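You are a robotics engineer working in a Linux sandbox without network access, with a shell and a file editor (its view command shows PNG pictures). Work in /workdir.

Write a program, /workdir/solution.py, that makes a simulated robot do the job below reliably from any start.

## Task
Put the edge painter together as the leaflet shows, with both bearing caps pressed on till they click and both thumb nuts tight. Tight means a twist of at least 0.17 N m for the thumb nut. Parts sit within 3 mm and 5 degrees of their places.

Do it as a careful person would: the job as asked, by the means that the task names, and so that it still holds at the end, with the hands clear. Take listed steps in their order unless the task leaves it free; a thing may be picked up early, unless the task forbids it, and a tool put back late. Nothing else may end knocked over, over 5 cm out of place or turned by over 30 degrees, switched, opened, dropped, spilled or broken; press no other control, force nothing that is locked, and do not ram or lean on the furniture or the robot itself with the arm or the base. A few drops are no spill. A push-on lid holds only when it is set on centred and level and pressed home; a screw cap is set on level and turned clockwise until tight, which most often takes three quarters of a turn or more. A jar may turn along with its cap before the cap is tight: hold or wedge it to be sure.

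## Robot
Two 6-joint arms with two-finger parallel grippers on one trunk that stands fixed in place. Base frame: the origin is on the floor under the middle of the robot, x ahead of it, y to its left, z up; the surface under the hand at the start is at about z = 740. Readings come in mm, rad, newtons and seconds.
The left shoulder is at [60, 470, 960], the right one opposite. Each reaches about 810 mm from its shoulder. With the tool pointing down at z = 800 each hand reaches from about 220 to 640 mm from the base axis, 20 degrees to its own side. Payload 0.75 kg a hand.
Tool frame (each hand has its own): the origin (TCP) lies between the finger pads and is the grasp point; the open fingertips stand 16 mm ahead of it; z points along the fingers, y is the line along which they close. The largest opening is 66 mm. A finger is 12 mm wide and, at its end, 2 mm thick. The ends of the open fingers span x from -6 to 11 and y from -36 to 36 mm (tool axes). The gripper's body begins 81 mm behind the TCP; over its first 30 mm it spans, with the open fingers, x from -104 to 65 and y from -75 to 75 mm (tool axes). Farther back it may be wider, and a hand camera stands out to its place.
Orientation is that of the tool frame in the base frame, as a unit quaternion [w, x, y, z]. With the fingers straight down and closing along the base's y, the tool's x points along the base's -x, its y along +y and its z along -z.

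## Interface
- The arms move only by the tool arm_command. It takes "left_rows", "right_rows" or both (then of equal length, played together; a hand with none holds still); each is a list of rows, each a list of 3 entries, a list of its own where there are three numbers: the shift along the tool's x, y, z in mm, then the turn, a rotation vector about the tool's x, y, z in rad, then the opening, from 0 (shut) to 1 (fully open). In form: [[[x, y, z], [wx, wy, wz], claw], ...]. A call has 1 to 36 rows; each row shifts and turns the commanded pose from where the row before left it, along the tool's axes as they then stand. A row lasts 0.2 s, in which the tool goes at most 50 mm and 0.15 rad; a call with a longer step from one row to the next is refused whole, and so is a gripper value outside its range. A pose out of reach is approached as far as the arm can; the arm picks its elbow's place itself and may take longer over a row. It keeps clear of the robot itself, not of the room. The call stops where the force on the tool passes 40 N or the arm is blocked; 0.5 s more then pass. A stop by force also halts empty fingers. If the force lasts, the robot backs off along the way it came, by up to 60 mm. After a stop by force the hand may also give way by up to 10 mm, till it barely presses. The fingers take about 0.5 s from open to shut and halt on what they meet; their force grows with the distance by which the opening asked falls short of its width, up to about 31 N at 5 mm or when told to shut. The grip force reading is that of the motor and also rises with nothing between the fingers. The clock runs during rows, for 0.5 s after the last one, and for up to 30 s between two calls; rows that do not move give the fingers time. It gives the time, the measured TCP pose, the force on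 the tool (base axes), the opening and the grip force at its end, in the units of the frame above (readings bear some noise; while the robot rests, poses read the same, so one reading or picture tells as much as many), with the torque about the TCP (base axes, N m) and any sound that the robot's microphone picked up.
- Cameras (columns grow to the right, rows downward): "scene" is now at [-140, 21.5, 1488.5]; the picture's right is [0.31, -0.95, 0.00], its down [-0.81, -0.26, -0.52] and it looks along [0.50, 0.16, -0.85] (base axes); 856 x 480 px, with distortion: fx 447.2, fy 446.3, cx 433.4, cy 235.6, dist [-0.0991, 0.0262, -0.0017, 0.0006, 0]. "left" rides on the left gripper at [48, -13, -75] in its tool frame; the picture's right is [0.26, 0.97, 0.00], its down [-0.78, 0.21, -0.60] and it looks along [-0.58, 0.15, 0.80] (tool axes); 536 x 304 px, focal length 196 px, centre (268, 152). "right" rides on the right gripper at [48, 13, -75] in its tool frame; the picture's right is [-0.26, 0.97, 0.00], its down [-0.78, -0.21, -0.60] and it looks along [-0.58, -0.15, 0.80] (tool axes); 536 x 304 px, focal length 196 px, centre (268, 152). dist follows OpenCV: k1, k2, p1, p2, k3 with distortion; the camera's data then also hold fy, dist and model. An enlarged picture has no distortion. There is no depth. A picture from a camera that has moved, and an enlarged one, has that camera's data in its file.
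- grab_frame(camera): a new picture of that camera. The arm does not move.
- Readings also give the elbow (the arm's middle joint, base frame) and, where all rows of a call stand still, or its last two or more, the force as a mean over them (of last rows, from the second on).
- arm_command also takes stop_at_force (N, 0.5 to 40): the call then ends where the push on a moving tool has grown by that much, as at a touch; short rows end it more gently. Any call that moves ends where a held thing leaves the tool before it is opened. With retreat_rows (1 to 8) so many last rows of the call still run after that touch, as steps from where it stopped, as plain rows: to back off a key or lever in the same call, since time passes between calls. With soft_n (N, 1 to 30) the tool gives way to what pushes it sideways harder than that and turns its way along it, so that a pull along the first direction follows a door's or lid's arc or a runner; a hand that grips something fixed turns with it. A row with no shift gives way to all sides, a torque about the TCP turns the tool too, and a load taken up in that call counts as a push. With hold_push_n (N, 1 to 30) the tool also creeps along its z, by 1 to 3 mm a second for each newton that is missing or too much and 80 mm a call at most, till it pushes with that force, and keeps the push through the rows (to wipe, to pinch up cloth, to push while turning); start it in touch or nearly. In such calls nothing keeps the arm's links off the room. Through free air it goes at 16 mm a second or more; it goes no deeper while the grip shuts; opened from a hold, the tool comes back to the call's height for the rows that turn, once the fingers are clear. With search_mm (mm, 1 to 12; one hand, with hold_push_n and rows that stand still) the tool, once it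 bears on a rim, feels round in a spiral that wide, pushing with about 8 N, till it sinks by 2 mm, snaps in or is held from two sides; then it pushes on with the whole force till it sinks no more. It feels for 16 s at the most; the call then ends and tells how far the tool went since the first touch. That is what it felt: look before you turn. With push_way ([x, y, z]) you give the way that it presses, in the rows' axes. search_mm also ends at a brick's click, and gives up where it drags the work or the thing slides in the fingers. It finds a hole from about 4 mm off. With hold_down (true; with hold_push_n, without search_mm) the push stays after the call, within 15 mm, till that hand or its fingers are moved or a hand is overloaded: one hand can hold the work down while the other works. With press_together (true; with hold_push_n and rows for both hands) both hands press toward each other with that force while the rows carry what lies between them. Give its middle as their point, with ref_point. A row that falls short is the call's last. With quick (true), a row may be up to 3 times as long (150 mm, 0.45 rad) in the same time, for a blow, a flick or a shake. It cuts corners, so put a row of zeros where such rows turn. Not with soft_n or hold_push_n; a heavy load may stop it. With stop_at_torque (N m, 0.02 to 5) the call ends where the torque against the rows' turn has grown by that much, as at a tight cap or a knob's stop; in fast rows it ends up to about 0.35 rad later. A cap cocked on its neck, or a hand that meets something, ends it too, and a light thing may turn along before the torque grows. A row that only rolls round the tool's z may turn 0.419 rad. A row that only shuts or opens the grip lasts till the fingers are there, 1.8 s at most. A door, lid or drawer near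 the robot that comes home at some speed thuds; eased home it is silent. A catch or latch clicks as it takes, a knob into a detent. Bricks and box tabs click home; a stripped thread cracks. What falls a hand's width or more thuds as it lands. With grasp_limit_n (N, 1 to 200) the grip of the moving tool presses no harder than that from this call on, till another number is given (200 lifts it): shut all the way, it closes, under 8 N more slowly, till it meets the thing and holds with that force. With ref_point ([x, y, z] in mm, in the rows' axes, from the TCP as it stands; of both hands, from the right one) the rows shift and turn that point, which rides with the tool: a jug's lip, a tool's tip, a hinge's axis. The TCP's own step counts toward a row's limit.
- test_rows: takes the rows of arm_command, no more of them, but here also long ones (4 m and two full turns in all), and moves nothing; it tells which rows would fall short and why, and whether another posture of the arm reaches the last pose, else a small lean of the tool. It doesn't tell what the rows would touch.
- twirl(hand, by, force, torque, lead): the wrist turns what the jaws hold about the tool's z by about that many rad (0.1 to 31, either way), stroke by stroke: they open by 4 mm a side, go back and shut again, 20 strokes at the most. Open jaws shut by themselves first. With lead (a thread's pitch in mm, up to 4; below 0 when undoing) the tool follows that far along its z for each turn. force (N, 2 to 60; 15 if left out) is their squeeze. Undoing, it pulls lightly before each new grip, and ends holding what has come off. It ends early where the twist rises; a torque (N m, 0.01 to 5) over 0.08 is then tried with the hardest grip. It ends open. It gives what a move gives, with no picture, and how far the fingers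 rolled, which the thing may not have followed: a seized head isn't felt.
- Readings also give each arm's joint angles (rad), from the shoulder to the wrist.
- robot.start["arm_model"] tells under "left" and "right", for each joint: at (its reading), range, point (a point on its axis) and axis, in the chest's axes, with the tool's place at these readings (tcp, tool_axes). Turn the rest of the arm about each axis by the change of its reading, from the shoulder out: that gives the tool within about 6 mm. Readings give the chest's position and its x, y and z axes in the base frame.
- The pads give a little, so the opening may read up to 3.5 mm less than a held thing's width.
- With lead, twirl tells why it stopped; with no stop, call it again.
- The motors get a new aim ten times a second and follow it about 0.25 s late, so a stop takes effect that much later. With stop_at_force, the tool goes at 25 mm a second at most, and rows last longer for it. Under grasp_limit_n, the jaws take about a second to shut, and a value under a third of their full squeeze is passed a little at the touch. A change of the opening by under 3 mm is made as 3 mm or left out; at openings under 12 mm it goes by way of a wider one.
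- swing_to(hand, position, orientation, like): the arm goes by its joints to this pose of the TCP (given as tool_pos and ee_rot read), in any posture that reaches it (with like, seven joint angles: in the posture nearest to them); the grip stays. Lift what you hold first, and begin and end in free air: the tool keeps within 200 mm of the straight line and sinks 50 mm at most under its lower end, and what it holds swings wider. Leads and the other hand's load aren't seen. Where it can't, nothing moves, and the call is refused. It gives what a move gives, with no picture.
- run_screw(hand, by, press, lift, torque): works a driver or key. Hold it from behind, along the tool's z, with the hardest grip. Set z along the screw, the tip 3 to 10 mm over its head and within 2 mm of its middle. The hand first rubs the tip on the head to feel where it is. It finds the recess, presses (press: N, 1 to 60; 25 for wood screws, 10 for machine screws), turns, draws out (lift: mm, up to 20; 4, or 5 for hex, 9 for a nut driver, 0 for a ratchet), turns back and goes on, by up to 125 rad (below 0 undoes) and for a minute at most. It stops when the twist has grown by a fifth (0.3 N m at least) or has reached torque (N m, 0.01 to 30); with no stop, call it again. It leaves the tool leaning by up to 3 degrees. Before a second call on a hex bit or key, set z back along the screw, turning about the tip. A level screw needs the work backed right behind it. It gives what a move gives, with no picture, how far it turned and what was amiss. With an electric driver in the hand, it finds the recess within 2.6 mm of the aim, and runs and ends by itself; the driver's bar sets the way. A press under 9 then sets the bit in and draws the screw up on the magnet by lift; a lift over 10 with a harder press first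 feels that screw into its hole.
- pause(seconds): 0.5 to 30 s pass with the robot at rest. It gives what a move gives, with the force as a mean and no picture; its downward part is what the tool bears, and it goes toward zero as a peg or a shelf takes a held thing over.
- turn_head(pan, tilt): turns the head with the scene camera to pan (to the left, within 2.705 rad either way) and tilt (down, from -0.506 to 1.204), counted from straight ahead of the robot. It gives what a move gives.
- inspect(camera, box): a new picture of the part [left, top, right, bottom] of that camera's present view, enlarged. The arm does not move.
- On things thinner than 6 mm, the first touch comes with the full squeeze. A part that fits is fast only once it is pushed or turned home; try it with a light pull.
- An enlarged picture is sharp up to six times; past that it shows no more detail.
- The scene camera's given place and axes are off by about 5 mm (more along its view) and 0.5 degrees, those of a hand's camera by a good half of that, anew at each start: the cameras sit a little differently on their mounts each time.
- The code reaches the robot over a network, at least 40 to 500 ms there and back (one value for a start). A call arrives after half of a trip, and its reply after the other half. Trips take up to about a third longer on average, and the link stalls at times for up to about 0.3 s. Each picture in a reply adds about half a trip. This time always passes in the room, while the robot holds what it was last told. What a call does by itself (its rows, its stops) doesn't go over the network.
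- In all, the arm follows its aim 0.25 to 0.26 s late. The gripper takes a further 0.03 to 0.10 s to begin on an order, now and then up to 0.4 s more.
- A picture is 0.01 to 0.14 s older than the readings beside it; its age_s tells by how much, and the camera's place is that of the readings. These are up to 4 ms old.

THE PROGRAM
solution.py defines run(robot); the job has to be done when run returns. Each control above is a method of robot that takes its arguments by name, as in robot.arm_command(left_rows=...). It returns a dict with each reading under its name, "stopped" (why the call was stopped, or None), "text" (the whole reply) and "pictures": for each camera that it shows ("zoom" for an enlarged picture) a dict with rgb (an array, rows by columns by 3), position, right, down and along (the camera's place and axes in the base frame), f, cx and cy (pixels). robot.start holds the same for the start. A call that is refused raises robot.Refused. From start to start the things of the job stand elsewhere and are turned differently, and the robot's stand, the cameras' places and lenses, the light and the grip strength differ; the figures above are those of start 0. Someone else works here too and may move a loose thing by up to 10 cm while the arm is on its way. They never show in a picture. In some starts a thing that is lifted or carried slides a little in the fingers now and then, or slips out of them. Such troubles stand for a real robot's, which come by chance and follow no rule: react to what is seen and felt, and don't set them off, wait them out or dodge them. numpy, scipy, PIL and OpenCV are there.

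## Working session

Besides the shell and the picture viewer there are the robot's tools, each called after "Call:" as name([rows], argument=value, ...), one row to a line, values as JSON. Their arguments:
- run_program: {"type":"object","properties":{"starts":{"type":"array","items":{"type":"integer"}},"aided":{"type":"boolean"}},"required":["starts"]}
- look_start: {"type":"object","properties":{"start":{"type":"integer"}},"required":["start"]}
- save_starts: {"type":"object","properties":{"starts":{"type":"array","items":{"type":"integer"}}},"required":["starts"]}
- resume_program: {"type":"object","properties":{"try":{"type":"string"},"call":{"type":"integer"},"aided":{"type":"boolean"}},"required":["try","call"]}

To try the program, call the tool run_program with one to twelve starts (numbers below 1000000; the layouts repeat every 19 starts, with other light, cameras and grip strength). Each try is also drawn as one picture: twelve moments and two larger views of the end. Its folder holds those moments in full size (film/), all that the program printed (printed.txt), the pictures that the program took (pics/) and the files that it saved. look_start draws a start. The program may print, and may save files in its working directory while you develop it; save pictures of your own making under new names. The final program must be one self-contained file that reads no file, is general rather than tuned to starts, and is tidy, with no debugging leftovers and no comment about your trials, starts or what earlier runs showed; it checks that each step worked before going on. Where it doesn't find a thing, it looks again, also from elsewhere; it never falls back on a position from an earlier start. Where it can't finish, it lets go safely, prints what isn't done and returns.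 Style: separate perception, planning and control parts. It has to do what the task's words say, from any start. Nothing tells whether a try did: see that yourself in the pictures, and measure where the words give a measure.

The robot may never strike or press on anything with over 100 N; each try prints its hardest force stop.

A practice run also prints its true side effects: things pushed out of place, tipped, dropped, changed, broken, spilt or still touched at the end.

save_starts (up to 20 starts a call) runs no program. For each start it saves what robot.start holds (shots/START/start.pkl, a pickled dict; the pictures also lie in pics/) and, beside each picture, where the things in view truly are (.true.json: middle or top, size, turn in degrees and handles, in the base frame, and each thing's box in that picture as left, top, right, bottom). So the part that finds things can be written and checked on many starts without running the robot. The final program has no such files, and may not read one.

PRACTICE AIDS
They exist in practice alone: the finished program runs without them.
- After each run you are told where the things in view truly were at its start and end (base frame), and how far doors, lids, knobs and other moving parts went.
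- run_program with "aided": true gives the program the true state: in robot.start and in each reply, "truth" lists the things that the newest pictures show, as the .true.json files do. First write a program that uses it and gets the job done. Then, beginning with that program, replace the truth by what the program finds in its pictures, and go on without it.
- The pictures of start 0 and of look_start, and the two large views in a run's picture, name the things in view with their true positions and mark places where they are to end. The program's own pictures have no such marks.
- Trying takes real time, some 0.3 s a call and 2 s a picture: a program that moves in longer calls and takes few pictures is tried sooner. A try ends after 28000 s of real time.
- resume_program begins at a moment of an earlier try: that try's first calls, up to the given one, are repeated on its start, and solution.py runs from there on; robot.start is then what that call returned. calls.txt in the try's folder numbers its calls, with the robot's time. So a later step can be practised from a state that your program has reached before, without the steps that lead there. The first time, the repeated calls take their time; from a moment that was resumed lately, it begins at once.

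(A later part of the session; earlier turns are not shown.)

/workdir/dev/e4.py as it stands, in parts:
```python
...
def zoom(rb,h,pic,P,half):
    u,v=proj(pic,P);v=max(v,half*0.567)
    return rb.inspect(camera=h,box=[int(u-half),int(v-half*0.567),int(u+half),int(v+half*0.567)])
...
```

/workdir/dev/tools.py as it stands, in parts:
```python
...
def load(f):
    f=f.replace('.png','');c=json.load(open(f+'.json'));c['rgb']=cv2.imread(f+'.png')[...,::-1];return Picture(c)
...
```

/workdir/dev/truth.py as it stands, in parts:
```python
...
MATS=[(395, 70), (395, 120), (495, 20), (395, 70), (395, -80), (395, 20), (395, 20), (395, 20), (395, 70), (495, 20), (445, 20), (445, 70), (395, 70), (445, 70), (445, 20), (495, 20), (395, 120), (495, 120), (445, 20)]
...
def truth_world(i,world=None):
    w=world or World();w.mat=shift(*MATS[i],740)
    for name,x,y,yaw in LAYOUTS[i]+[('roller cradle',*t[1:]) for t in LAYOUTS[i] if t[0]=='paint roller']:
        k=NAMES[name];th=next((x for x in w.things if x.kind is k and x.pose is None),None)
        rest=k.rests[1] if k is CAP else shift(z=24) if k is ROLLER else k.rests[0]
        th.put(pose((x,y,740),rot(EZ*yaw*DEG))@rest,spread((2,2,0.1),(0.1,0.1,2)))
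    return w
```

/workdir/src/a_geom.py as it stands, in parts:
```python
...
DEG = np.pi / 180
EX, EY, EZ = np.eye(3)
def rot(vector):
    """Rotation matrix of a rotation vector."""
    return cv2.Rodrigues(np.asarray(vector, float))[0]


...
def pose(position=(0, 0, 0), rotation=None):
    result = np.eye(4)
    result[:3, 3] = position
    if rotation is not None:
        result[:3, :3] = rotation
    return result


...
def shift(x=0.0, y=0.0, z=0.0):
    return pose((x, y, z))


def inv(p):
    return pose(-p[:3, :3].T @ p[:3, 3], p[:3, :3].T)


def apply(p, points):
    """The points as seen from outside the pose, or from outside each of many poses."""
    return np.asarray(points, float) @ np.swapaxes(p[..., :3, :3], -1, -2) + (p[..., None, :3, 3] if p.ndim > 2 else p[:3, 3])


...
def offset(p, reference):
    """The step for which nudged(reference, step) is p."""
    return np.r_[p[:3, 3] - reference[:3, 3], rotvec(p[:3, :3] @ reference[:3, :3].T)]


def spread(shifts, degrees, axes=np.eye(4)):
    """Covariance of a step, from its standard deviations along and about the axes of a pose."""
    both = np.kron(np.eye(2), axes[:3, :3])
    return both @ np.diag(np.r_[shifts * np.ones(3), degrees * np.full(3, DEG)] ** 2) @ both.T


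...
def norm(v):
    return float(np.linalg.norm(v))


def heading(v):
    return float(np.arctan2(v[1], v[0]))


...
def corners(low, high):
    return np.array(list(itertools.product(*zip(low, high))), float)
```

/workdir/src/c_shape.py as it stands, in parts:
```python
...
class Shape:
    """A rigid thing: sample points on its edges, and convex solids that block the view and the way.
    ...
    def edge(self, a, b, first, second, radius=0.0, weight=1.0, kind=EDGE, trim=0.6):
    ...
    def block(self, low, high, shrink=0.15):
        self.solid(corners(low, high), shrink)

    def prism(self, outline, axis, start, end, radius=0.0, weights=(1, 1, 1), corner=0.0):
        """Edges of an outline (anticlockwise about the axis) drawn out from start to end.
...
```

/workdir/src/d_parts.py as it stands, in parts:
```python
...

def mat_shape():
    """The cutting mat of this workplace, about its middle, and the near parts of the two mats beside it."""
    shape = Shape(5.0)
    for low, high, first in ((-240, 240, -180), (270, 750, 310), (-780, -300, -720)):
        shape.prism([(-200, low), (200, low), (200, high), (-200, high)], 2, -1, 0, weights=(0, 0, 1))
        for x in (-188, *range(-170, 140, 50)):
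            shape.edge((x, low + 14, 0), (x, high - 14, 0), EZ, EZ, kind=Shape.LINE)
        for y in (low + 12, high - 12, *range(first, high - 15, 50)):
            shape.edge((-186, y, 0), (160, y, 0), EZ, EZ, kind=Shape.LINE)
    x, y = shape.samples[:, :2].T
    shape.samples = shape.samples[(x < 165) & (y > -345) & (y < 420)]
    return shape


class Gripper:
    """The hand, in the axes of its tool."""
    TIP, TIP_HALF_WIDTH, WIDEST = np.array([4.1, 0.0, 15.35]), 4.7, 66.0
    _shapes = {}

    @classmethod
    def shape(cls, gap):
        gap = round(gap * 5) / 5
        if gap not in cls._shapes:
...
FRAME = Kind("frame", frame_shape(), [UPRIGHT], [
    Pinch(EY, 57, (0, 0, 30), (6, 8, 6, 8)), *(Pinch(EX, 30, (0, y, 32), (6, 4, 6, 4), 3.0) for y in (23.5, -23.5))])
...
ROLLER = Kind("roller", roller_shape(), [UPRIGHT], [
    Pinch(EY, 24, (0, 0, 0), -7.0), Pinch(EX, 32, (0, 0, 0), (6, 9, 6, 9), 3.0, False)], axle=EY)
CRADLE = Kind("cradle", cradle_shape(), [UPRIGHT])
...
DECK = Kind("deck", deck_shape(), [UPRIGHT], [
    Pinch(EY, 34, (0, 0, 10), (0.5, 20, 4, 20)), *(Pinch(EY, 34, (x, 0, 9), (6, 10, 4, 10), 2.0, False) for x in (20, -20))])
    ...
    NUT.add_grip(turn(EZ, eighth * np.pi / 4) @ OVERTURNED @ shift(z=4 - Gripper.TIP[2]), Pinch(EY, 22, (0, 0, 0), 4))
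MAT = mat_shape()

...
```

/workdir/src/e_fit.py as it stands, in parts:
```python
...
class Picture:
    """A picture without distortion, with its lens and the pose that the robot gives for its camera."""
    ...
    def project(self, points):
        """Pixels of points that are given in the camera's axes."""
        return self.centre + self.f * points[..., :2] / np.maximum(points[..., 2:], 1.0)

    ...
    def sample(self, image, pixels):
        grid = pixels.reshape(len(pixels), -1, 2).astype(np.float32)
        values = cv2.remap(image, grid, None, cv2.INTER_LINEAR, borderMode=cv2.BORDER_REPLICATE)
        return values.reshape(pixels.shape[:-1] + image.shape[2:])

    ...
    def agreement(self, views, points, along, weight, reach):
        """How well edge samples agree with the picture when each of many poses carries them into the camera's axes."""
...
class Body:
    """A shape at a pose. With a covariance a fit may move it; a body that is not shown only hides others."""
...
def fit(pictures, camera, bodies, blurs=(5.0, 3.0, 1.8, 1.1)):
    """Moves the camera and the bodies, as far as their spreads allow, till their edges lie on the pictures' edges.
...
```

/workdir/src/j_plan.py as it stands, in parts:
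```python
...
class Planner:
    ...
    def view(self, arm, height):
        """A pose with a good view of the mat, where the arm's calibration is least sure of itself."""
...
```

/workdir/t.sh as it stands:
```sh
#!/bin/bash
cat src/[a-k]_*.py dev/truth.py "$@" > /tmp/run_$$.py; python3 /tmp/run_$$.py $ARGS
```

```bash
cd /workdir && awk '$1>=112 && $1<=220' runs/019_start1/printed.txt | grep -v ' look ' | cut -c1-170 | sed "s/'edge ', //; s/'thumb', //"
```

```text
112 seated [1.0 -0.3 8.5 | 5.8 -3.9 -0.4] 0.84 493
123 at grip [0.1 -0.3 -0.1 | -0.3 -0.1 -0.1]
124 shut 20.40 33.40
126 hold thumb nut [0.8 0.3 -0.4 | -1.5 -1.8 -0.0] 0.79 230
130 hold thumb nut [-0.2 0.1 0.2 | -0.2 -0.5 -0.0] 0.81 228
133 hold thumb nut [-0.1 -0.0 0.2 | 0.4 -0.1 0.0] 0.80 230
134 lined up 0.44
136 entered [0.3 -0.3 0.7 | 0.2 -0.2 0.3]
137 down [1.4 -0.7 6.6 | 0.1 -0.3 0.3]
138 pressed [1.3 -0.6 6.7 | 0.1 -0.3 0.3] [-0.5, 1.0, 3.4]
141 hold thumb nut [0.0 -0.0 -0.3 | -0.1 -2.8 0.0] 0.79 228
141 start 0 q5 -2.252 pos [-0.02  0.42  6.2 ] tilt [-0.84 -2.61] F [-1.6, 2.4, -3.8] T [-0.12, -0.06, -0.02] gap 20.40
142 rolled q5 -2.687 pos [-1.32 -0.03  6.6 ] tilt [-0.81 -2.52] F [0.1, 0.3, -4.5] T [-0.33, 0.18, 0.0] gap 20.40
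143 [([400.0, 95.0, 772.0], 173.0, 0), ([335.0, 75.0, 806.0], 103.0, 0)]
145 back q5 2.697 pos [-1.09  0.    7.24] tilt [-0.53 -2.85] F [0.1, 1.0, -0.1] T [-0.05, -0.01, 0.03] gap 31.30
146 line 1.05
148 start 1 q5 2.653 pos [0.24 0.02 7.17] tilt [ 0.08 -0.5 ] F [-0.1, 0.1, 1.1] T [0.04, 0.04, 0.0] gap 20.70
149 rolled q5 -2.686 pos [1.46 0.52 6.92] tilt [ 0.11 -0.47] F [-0.1, 2.6, 0.1] T [-0.19, -0.02, 0.04] gap 20.40
150 [([399.0, 95.0, 772.0], 172.0, 0), ([334.0, 76.0, 805.0], 161.0, 0)]
152 back q5 2.690 pos [-0.65  1.31  7.22] tilt [-0.33 -0.48] F [-1.1, -0.2, -0.9] T [-0.02, -0.02, 0.02] gap 31.60
153 line 0.92
155 start 2 q5 2.691 pos [-0.4   0.62  7.83] tilt [-0.22 -0.46] F [-0.2, 0.6, 0.8] T [-0.05, -0.07, 0.02] gap 20.70
156 rolled q5 -2.689 pos [ 0.68 -0.32  7.07] tilt [-0.27 -0.32] F [1.8, -0.8, 0.0] T [-0.12, 0.18, 0.08] gap 20.70
157 [([399.0, 96.0, 772.0], 172.0, 0), ([333.0, 77.0, 804.0], -146.0, 0)]
159 back q5 2.696 pos [-0.43  0.39  8.54] tilt [-0.11 -0.45] F [0.3, -1.1, 0.3] T [0.02, 0.0, -0.01] gap 30.90
160 line 0.81
162 start 3 q5 2.684 pos [ 1.43 -0.01  4.07] tilt [ 0.76 -0.03] F [-2.1, 0.5, -0.5] T [-0.1, -0.12, 0.03] gap 20.70
163 rolled q5 -2.691 pos [ 2.14 -0.58  3.4 ] tilt [0.6  0.05] F [0.9, 0.4, -0.9] T [-0.03, -0.04, 0.06] gap 20.70
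164 [([399.0, 96.0, 773.0], 171.0, 0), ([333.0, 78.0, 804.0], -94.0, 0)]
166 back q5 2.688 pos [0.61 0.2  4.44] tilt [ 0.42 -0.1 ] F [0.4, -1.2, -1.0] T [0.0, -0.04, -0.02] gap 30.60
166 line 0.89
168 start 4 q5 2.686 pos [0.63 0.36 4.62] tilt [0.51 0.04] F [-1.1, -0.4, -0.9] T [-0.08, -0.12, -0.03] gap 20.40
169 rolled q5 -2.689 pos [ 1.82 -1.22  3.88] tilt [0.35 0.01] F [-0.5, 2.1, -2.6] T [-0.25, 0.02, 0.06] gap 20.40
170 [([399.0, 97.0, 773.0], 171.0, 0), ([333.0, 79.0, 803.0], -42.0, 0)]
172 back q5 2.689 pos [0.56 0.15 5.02] tilt [0.4  0.01] F [0.1, -0.1, -0.8] T [-0.04, 0.01, -0.02] gap 31.30
174 line 0.59
176 start 5 q5 2.687 pos [-1.52  2.07  6.  ] tilt [-0.01  0.29] F [-1.7, -1.2, 0.5] T [-0.07, -0.03, 0.01] gap 19.70
179 rolled q5 -2.696 pos [-2.34 -1.31  5.75] tilt [-0.53  0.06] F [2.6, -1.2, -0.3] T [0.01, -0.12, 0.02] gap 18.40
180 [([396.0, 96.0, 773.0], 171.0, 0), ([331.0, 78.0, 802.0], 3.0, 0)]
182 back q5 2.699 pos [-1.13 -0.73  6.29] tilt [ 0.05 -0.06] F [0.0, -0.2, -0.5] T [0.0, -0.01, 0.0] gap 31.30
184 line 0.97
186 start 6 q5 2.705 pos [-0.75  2.9   2.58] tilt [ 0.25 -0.02] F [-0.1, -2.2, 0.1] T [0.08, 0.15, -0.05] gap 20.40
189 rolled q5 -2.690 pos [-0.21 -0.17  2.14] tilt [ 0.1  -0.03] F [-2.2, 1.3, -0.8] T [-0.14, -0.08, 0.06] gap 20.40
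190 [([398.0, 96.0, 773.0], 171.0, 0), ([332.0, 77.0, 801.0], 158.0, 0)]
192 back q5 2.692 pos [-1.45 -0.58  3.05] tilt [ 0.12 -0.39] F [-0.6, 0.6, 0.0] T [-0.07, -0.08, -0.02] gap 31.30
193 line 0.42
195 start 7 q5 2.698 pos [-0.42  2.03  3.29] tilt [ 0.27 -0.01] F [0.8, -1.7, 0.1] T [0.01, 0.2, 0.0] gap 20.40
198 rolled q5 -2.690 pos [ 0.19 -1.15  2.57] tilt [ 0.17 -0.13] F [-2.3, 2.3, -2.3] T [-0.2, 0.0, 0.07] gap 20.10
199 [([398.0, 96.0, 772.0], 171.0, 0), ([332.0, 78.0, 800.0], -148.0, 0)]
201 back q5 2.689 pos [-1.52  0.06  3.6 ] tilt [-0.03 -0.18] F [1.8, -1.1, -0.1] T [0.03, 0.0, 0.05] gap 31.30
203 line 0.78
205 start 8 q5 2.681 pos [0.28 1.19 1.22] tilt [0.52 0.05] F [-1.7, 1.1, -0.6] T [-0.09, -0.14, 0.01] gap 20.10
206 EXTRA arm_command stopped in row 28 (left hand): the torque grew by the amount asked; the commanded pose is now the measured one {'stopped in row 28 (left hand)': 'th
206 rolled q5 1.067 pos [1.26 4.1  0.73] tilt [ 0.47 -0.38] F [-1.2, 0.3, 0.0] T [-0.19, 0.08, -0.05] gap 20.40
207 [([399.0, 94.0, 772.0], 173.0, 0), ([334.0, 75.0, 800.0], 120.0, 0)]
208 resync q5 1.067 pos [1.29 4.12 0.72] tilt [ 0.54 -0.29] F [-1.3, 1.7, 0.3] T [-0.16, -0.11, -0.01] gap 20.40
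209 step q5 1.044 pos [1.35 4.04 0.73] tilt [ 0.5  -0.37] F [-2.8, 3.2, 0.3] T [-0.06, 0.03, 0.11] gap 20.40
210 [([399.0, 94.0, 772.0], 173.0, 0), ([334.0, 75.0, 800.0], 119.0, 0)]
211 step q5 0.998 pos [1.42 4.   0.72] tilt [ 0.4  -0.35] F [-2.8, 4.0, 0.4] T [-0.04, -0.02, 0.1] gap 20.40
212 step q5 0.960 pos [1.53 3.9  0.74] tilt [ 0.53 -0.4 ] F [-2.6, 3.1, 0.3] T [-0.16, -0.01, 0.12] gap 20.40
213 step q5 0.924 pos [1.69 3.92 0.74] tilt [ 0.58 -0.38] F [-3.3, 3.6, -1.1] T [-0.24, -0.03, 0.11] gap 20.40
214 step q5 0.885 pos [1.76 3.85 0.75] tilt [ 0.55 -0.43] F [-3.4, 4.2, -0.6] T [-0.27, -0.02, 0.11] gap 20.40
215 [([399.0, 94.0, 772.0], 173.0, 0), ([334.0, 75.0, 800.0], 110.0, 0)]
216 step q5 0.840 pos [1.88 3.65 0.66] tilt [ 0.61 -0.41] F [0.2, 1.4, 3.4] T [0.11, 0.0, 0.13] gap 20.40
217 step q5 0.800 pos [1.97 3.44 0.67] tilt [ 0.58 -0.46] F [-1.3, 0.7, 3.1] T [0.18, 0.03, 0.15] gap 20.40
218 step q5 0.766 pos [2.13 3.46 0.67] tilt [ 0.62 -0.44] F [-2.5, 3.8, -0.2] T [-0.22, 0.0, 0.15] gap 20.40
219 step q5 0.721 pos [2.23 3.43 0.65] tilt [ 0.59 -0.32] F [-1.1, 0.5, 2.7] T [0.12, -0.03, 0.18] gap 20.40
220 [([399.0, 94.0, 772.0], 173.0, 0), ([334.0, 75.0, 800.0], 101.0, 0)]
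```

```bash
cd /workdir && cat dev/e6.py; python3 - <<'E'
import pickle,numpy as np,cv2
d=pickle.load(open('data/survey21.pkl','rb'))
print(d.keys()); print({k:(v.shape if hasattr(v,'shape') else v) for k,v in d['full'].items()})
for t in d['tiles']: print({k:(v.shape if hasattr(v,'shape') else v) for k,v in t.items()})
T=[t['rgb'][...,::-1] for t in d['tiles']]
cv2.imwrite('v/a.png',np.vstack([np.hstack(T[:2]),np.hstack(T[2:])]))
E
```

```text
def run(robot):
    rb=Log(robot)
    try: main(rb)
    finally: rb.save()
def main(rb):
    A={'left':Arm(rb,'left'),'right':Arm(rb,'right')};L=A['left'];Rr=A['right']
    out={'start':rb.start}
    L.swing([330,470,1050],down());Rr.swing([330,-470,1050],down())
    rb.turn_head(pan=0.04,tilt=0.92)
    r=rb.grab_frame(camera='scene');out['full']=r['pictures']['scene'];out['truth']=r['truth'];out['tiles']=[]
    for v in (160,280):
        for u in (190,430):
            out['tiles'].append(rb.inspect(camera='scene',box=[u-8,v-5,u+248,v+138])['pictures']['zoom'])
    pickle.dump(out,open('survey.pkl','wb'))
dict_keys(['start', 'full', 'truth', 'tiles'])
{'position': (3,), 'right': (3,), 'down': (3,), 'along': (3,), 'f': 417.2, 'cx': 433.4, 'cy': 235.6, 'fy': 416.4, 'dist': (5,), 'model': 'radial', 'age_s': 0.081, 'rgb': (480, 856, 3)}
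{'position': (3,), 'right': (3,), 'down': (3,), 'along': (3,), 'f': 1342.0, 'cx': 841.0, 'cy': 269.0, 'age_s': 0.099, 'rgb': (479, 856, 3)}
{'position': (3,), 'right': (3,), 'down': (3,), 'along': (3,), 'f': 1346.1, 'cx': 37.7, 'cy': 269.0, 'age_s': 0.083, 'rgb': (479, 856, 3)}
{'position': (3,), 'right': (3,), 'down': (3,), 'along': (3,), 'f': 1297.1, 'cx': 833.9, 'cy': -123.0, 'age_s': 0.078, 'rgb': (479, 856, 3)}
{'position': (3,), 'right': (3,), 'down': (3,), 'along': (3,), 'f': 1303.3, 'cx': 44.0, 'cy': -123.6, 'age_s': 0.096, 'rgb': (479, 856, 3)}
```

View /workdir/v/a.png

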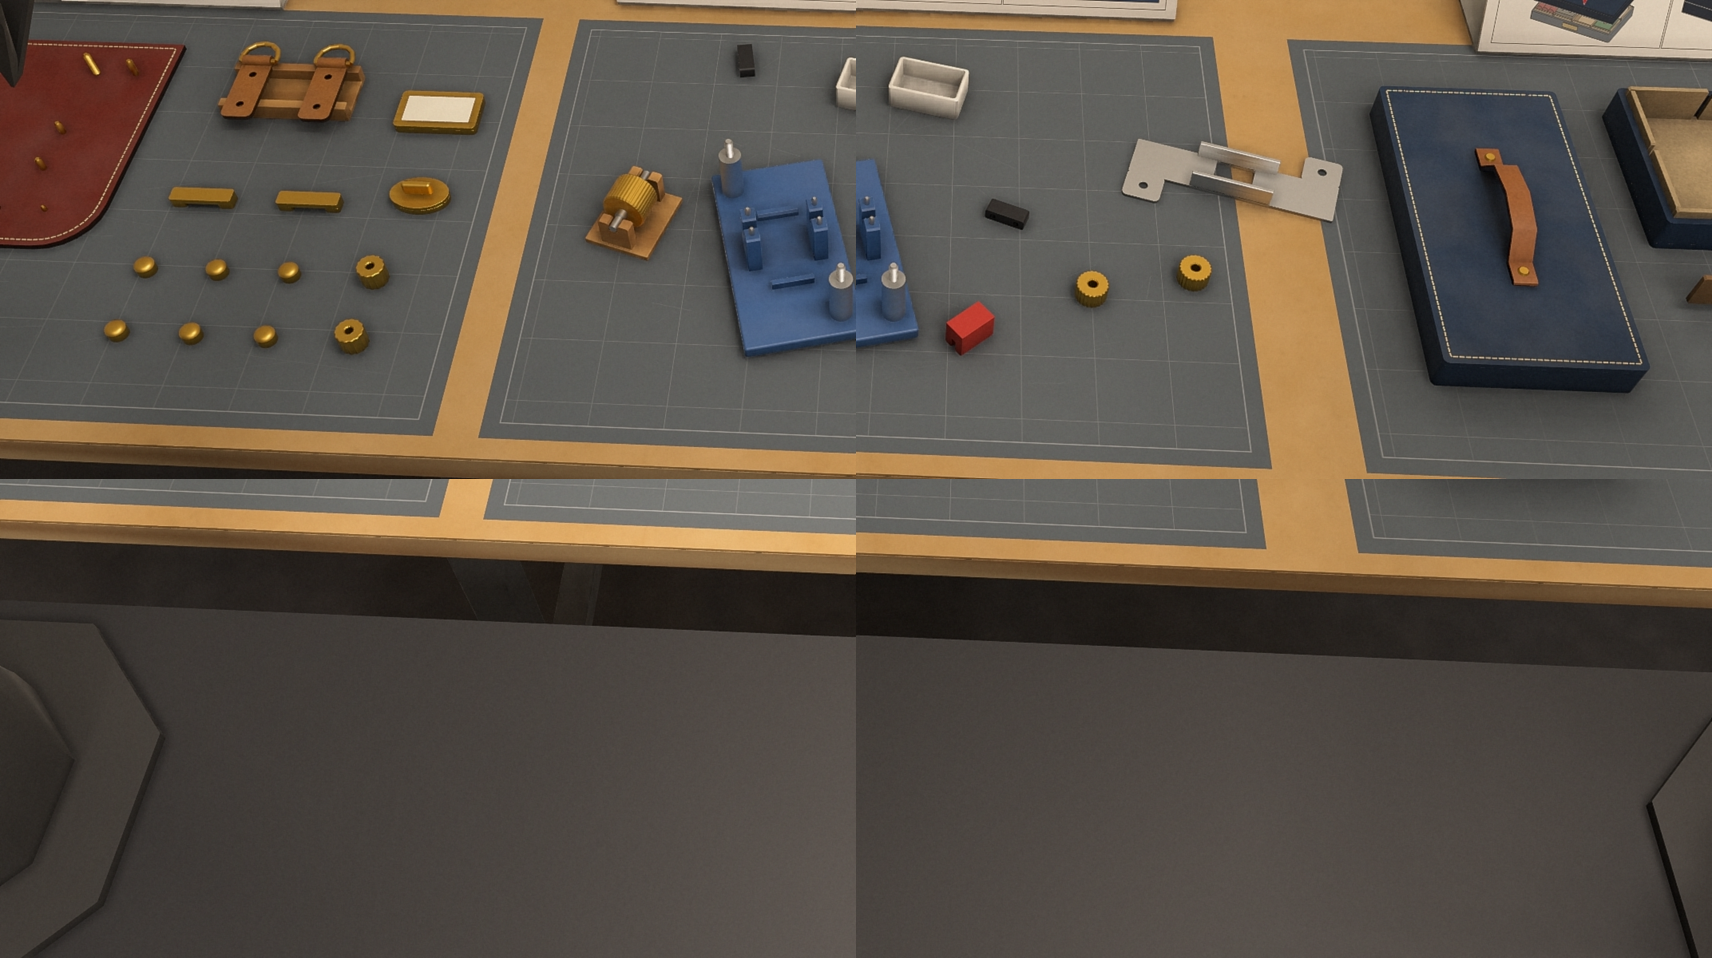

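```bash
cd /workdir && cat > dev/stitch.py <<'E'
# builds one enlarged picture per layout out of the saved tiles
for n in range(19,38):
    d=pickle.load(open(f'data/survey{n}.pkl','rb'));full=Picture(d['full']);mat=shift(*MATS[n%19],740)
    pts=apply(inv(full.camera)@mat,corners((-200,-370,0),(200,330,30)))
    uv=pts[:,:2]/pts[:,2:];lo,hi=uv.min(0),uv.max(0);f=min(856/(hi-lo)[0],480/(hi-lo)[1]);c=np.array([428,240])-f*(lo+hi)/2
    U,V=np.meshgrid(np.arange(856)+.5,np.arange(480)+.5);rx,ry=(U-c[0])/f,(V-c[1])/f
    base=cv2.remap(full.rgb,(full.f*rx+full.centre[0]).astype('f4'),(full.f*ry+full.centre[1]).astype('f4'),cv2.INTER_LINEAR);out=base.copy()
    for t in d['tiles'][::-1]:
        p=Picture(t);mx,my=(p.f*rx+p.centre[0]).astype('f4'),(p.f*ry+p.centre[1]).astype('f4')
        ok=(mx>3)&(mx<852)&(my>3)&(my<475)
        if ok.sum()<100: continue
        im=cv2.remap(p.rgb,mx,my,cv2.INTER_LINEAR);g=np.median(base[ok]/(im[ok]+1e-3),0);out[ok]=(im*g)[ok]
    z=dict(d['tiles'][0]);z.update(f=f,cx=c[0],cy=c[1],rgb=out.clip(0,255).astype('u1'))
    pickle.dump(dict(full=d['full'],zoom=z,layout=n%19),open(f'data/one{n%19}.pkl','wb'));print(n,round(f),end='; ')
ims=[cv2.resize(pickle.load(open(f'data/one{i}.pkl','rb'))['zoom']['rgb'][...,::-1],(535,300),interpolation=cv2.INTER_AREA) for i in (0,4,5,9,10,13,15,16,18)]
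cv2.imwrite('v/a.png',np.vstack([np.hstack(ims[k:k+3]) for k in (0,3,6)]))
E
./t.sh dev/stitch.py
```

```text
19 950; 20 953; 21 1021; 22 950; 23 941; 24 947; 25 947; 26 946; 27 950; 28 1021; 29 984; 30 987; 31 950; 32 987; 33 984; 34 1021; 35 953; 36 1027; 37 984; 
```

View /workdir/v/a.png

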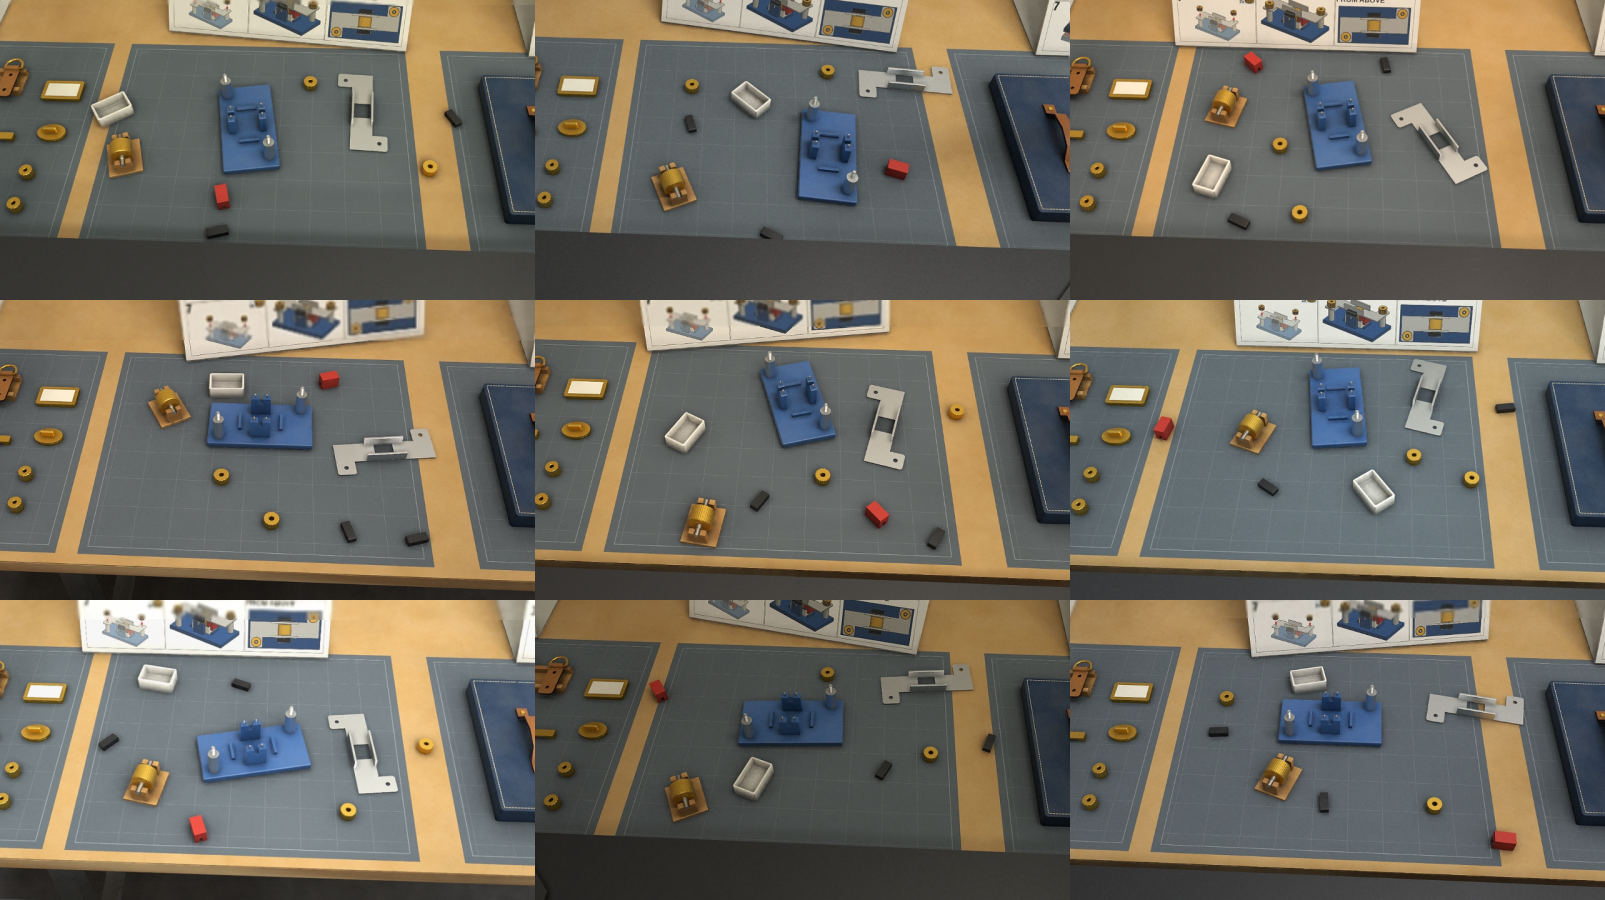

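```bash
cd /workdir && python3 - <<'E'
p='src/d_parts.py';s=open(p).read()
a=s.index("def mat_shape():");b=s.index("class Gripper:")
s=s[:a]+'''def mat_shape(whole):
    """The cutting mat of this workplace, about its middle, and the two mats beside it.

    Either their whole outlines, or the outlines and lines as far as nothing is likely to lie on them.
    """
    shape = Shape(5.0)
    for low, high, first in ((-240, 240, -180), (270, 750, 310), (-780, -300, -720)):
        shape.prism([(-200, low), (200, low), (200, high), (-200, high)], 2, -1, 0, weights=(0, 0, 1))
        for x in (-188, *range(-170, 140, 50)):
            shape.edge((x, low + 14, 0), (x, high - 14, 0), EZ, EZ, kind=Shape.LINE)
        for y in (low + 12, high - 12, *range(first, high - 15, 50)):
            shape.edge((-186, y, 0), (160, y, 0), EZ, EZ, kind=Shape.LINE)
    x, y, kind = shape.samples[:, [0, 1, 14]].T
    shape.samples = shape.samples[kind == Shape.EDGE if whole else (x < 165) & (y > -345) & (y < 420)]
    return shape


def plate_shape():
    """The plate on which the robot's arms stand, in the base frame."""
    shape = Shape(1.0)
    shape.block((-100, -700, 780), (195, 700, 800))
    return shape


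'''+s[b:]
s=s.replace("MAT = mat_shape()","MAT, MAT_OUTLINE, PLATE = mat_shape(False), mat_shape(True), plate_shape()")
open(p,'w').write(s)
E
cat > dev/t15.py <<'E'
def search_mat(pic):
    g=np.array([pose((x,y,740),rot(EZ*a*DEG)) for x in range(300,620,6) for y in range(-220,260,6) for a in (-6,-4,-2,0,2,4,6)])
    s=MAT_OUTLINE.samples[::3]
    sc=pic.agreement(inv(pic.camera)@g,s[:,:3],s[:,3:6],s[:,13],3)
    o=np.argsort(-sc);far=[k for k in o[:3000] if norm(g[k][:2,3]-g[o[0]][:2,3])>25]
    return g[o[0]],sc[o[0]],sc[far[0]]
stats={}
ims=[]
for i in range(19):
    t0=time.time();d=pickle.load(open(f'data/one{i}.pkl','rb'));whole,zoom=Picture(d['full']),Picture(d['zoom']);zoom.drift=inv(whole.camera)@zoom.camera
    m,s1,s2=search_mat(whole)
    cam=Body(None,whole.camera,spread((5,5,7),0.5,whole.camera));mat=Body(MAT,m,spread((12,12,0.1),(0.05,0.05,1.5)));plate=Body(PLATE,np.eye(4),shown=False)
    out=Body(MAT_OUTLINE,m,spread((12,12,0.1),(0.05,0.05,1.5)))
    fit([whole],cam,[out,plate],(4,2.5,1.5));mat.pose=out.pose
    fit([whole,zoom],cam,[mat,plate],(3,1.8,1.1))
    print(i,'%.2f %.2f'%(s1,s2),mat.pose[:2,3]-MATS[i],'%.2f'%(heading(mat.pose[:,0])/DEG),offset(cam.pose,whole.camera)*[1,1,1,57,57,57],'%.2f'%mat.support,'%.1fs'%(time.time()-t0))
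    w=truth_world(i);fix=mat.pose@inv(w.mat);view=inv(cam.pose@zoom.drift)
    ref=np.median(zoom.sample(zoom.rgb,zoom.project(apply(view@mat.pose,[(x,y,0) for x in range(-140,160,20) for y in range(-220,221,20)]))[None])[0],0)
    L=np.log((zoom.rgb+6)/(ref+6))
    def add(name,pts):
        v=zoom.sample(L,zoom.project(apply(view,pts))[None])[0];stats.setdefault(name,[]).append(np.column_stack([v.mean(1),v[:,0]-v[:,1],v[:,1]-v[:,2]]))
    for t in w.things:
        sk=t.kind.shape.skin;c=(sk.min(0)+sk.max(0))/2
        if t.kind in(DECK,): pts=np.array([(k*x,y,3) for k in(1,-1) for x in range(35,70,5) for y in(-10,0,10)])
        elif t.kind is CRADLE: pts=np.array([(k*20,y,4.7) for k in(1,-1) for y in range(-24,25,6)])
        elif t.kind is FRAME: pts=np.array([(k*x,y,12) for k in(1,-1) for x in range(35,50,5) for y in range(-35,35,5)])
        elif t.kind is ROLLER: pts=c+np.random.uniform(-8,8,(40,3))
        else: pts=c+(sk-c)*0.6
        add(t.kind.name,apply(fix@t.pose,pts))
    add('wood',apply(mat.pose,[(x,y,0) for x in range(-140,160,20) for y in(255,-260,-280)]))
    add('mat',apply(mat.pose,[(x,y,0) for x in range(-140,160,20) for y in(220,-220,290,-320)]))
    add('lid',apply(mat.pose,[(x,-370,30) for x in range(-100,100,20)]))
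    add('plate',[(150,y,800) for y in range(-100,200,20)])
    if i in (0,1,4,12):
        im=draw2=np.ascontiguousarray(zoom.rgb[...,::-1].astype('u1'))
        for p in zoom.project(apply(view,[(195,y,800) for y in range(-400,400,10)])): cv2.circle(im,tuple(int(v) for v in p),1,(0,255,0))
        for z in (0,32):
          for p in zoom.project(apply(view@mat.pose,[(x,-353.5,z) for x in range(-131,122,6)]+[(x,y,z) for x in(-131,122) for y in range(-487,-353,6)])): cv2.circle(im,tuple(int(v) for v in p),1,(0,255,255))
        ims.append(im)
for k,v in stats.items():
    med=np.array([np.median(x,0) for x in v]);a=np.vstack(v)
    print('%-12s'%k,'medians',med.min(0),med.max(0),' all10-90',np.percentile(a,10,0),np.percentile(a,90,0))
cv2.imwrite('v/a.png',np.vstack([np.hstack(ims[:2]),np.hstack(ims[2:])])[:,:])
E
./t.sh dev/t15.py
```

```text
0 0.35 0.35 [4.78 3.42] -0.01 [ 4.04 -0.92  0.79  0.29 -0.07 -0.13] 0.67 0.9s
1 0.35 0.34 [ 5.1  -2.18] -0.05 [ 3.62 -0.31  2.04  0.21 -0.1  -0.09] 0.67 0.7s
2 0.47 0.34 [ 2.54 -1.08] -0.29 [-2.33  0.09  8.45  0.06  0.15  0.05] 0.67 0.8s
3 0.36 0.32 [0.25 4.59] 0.11 [ 2.46 -0.13  5.22 -0.11 -0.06 -0.06] 0.66 0.8s
4 0.41 0.35 [21.3  -3.33] 0.12 [ 0.87  0.2   4.12 -0.14  0.28  0.03] 0.51 0.8s
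5 0.36 0.35 [ 6.46 -5.28] 0.06 [ 4.44 -0.08 -1.81  0.18 -0.1  -0.02] 0.66 0.8s
6 0.34 0.33 [-2.09 -0.65] -0.31 [ 0.97  0.09  3.31  0.06 -0.66  0.04] 0.68 0.7s
7 0.33 0.31 [7.03 0.53] -0.14 [ 0.73  0.85 10.69 -0.33 -0.27  0.09] 0.65 0.7s
8 0.36 0.34 [ 8.07 -3.84] -0.33 [ 3.53 -0.7   0.15  0.27 -0.19 -0.06] 0.66 0.7s
9 0.49 0.35 [-2.85 -6.73] -0.20 [-0.92  0.13 -1.33  0.04 -0.3   0.04] 0.68 0.7s
10 0.47 0.34 [-6.62  2.51] -0.06 [ 1.95  0.64 -2.64 -0.15  0.43  0.06] 0.70 0.8s
11 0.49 0.35 [-1.26 -1.45] -0.13 [-1.59 -0.16  5.71  0.06  0.13  0.  ] 0.68 0.8s
12 0.34 0.33 [ 2.42 -7.91] 0.03 [ 3.78 -1.06  3.46  0.42  0.13 -0.14] 0.68 0.8s
13 0.50 0.36 [-2.81  4.8 ] 0.15 [-1.72 -0.18  2.89 -0.12 -0.21 -0.02] 0.69 0.8s
14 0.49 0.37 [-11.07   0.23] 0.42 [-1.01 -0.02 -2.32 -0.02 -0.34 -0.05] 0.64 0.7s
15 0.50 0.38 [-1.62  9.05] 0.33 [-0.57  0.5   1.   -0.26  0.08  0.02] 0.67 0.8s
16 0.37 0.34 [7.54 0.25] -0.28 [ 2.72  0.29  3.38 -0.19 -0.22 -0.  ] 0.66 0.8s
17 0.48 0.37 [-0.68  1.22] 0.03 [ 2.64  1.22 -2.03 -0.49  0.38  0.09] 0.68 0.7s
18 0.45 0.34 [ 1.16 -8.25] -0.16 [-3.14  0.28  9.32 -0.08 -0.02  0.06] 0.69 0.8s
frame        medians [-0.1  -0.28 -0.34] [-0.02 -0.24 -0.31]  all10-90 [-0.22 -0.3  -0.35] [ 0.05 -0.23 -0.3 ]
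trough       medians [0.32 0.09 0.1 ] [0.42 0.1  0.11]  all10-90 [0.17 0.08 0.09] [0.65 0.1  0.12]
wiper        medians [-0.7   0.11  0.01] [-0.06  1.19  0.24]  all10-90 [-0.82  1.03  0.14] [-0.08  1.2   0.22]
deck         medians [0.4  0.07 0.07] [0.59 0.09 0.1 ]  all10-90 [0.44 0.07 0.07] [0.58 0.09 0.09]
cradle       medians [-0.18  0.03  0.01] [0.01 0.37 0.57]  all10-90 [-0.45  0.33  0.5 ] [0.11 0.39 0.94]
roller       medians [-0.36  0.29  0.88] [0.09 0.37 1.07]  all10-90 [-0.6   0.28  0.82] [0.22 0.44 1.22]
bearing cap  medians [-0.76  0.   -0.  ] [-0.01  0.1   0.08]  all10-90 [-1.23  0.04  0.02] [-0.46  0.1   0.07]
thumb nut    medians [-0.04  0.02  0.01] [0.4  0.32 0.99]  all10-90 [-0.81  0.26  0.81] [0.29 0.4  1.25]
wood         medians [0.29 0.27 0.45] [0.35 0.29 0.48]  all10-90 [0.25 0.27 0.42] [0.37 0.29 0.49]
mat          medians [-0.02  0.    0.  ] [0.01 0.01 0.01]  all10-90 [-0.1  -0.01 -0.  ] [0.07 0.02 0.02]
lid          medians [-0.42 -0.13 -0.19] [-0.34 -0.09 -0.17]  all10-90 [-0.44 -0.15 -0.21] [-0.32 -0.08 -0.15]
plate        medians [-1.4   0.06  0.03] [-0.34  0.13  0.12]  all10-90 [-1.26  0.06  0.02] [-0.33  0.13  0.11]
```

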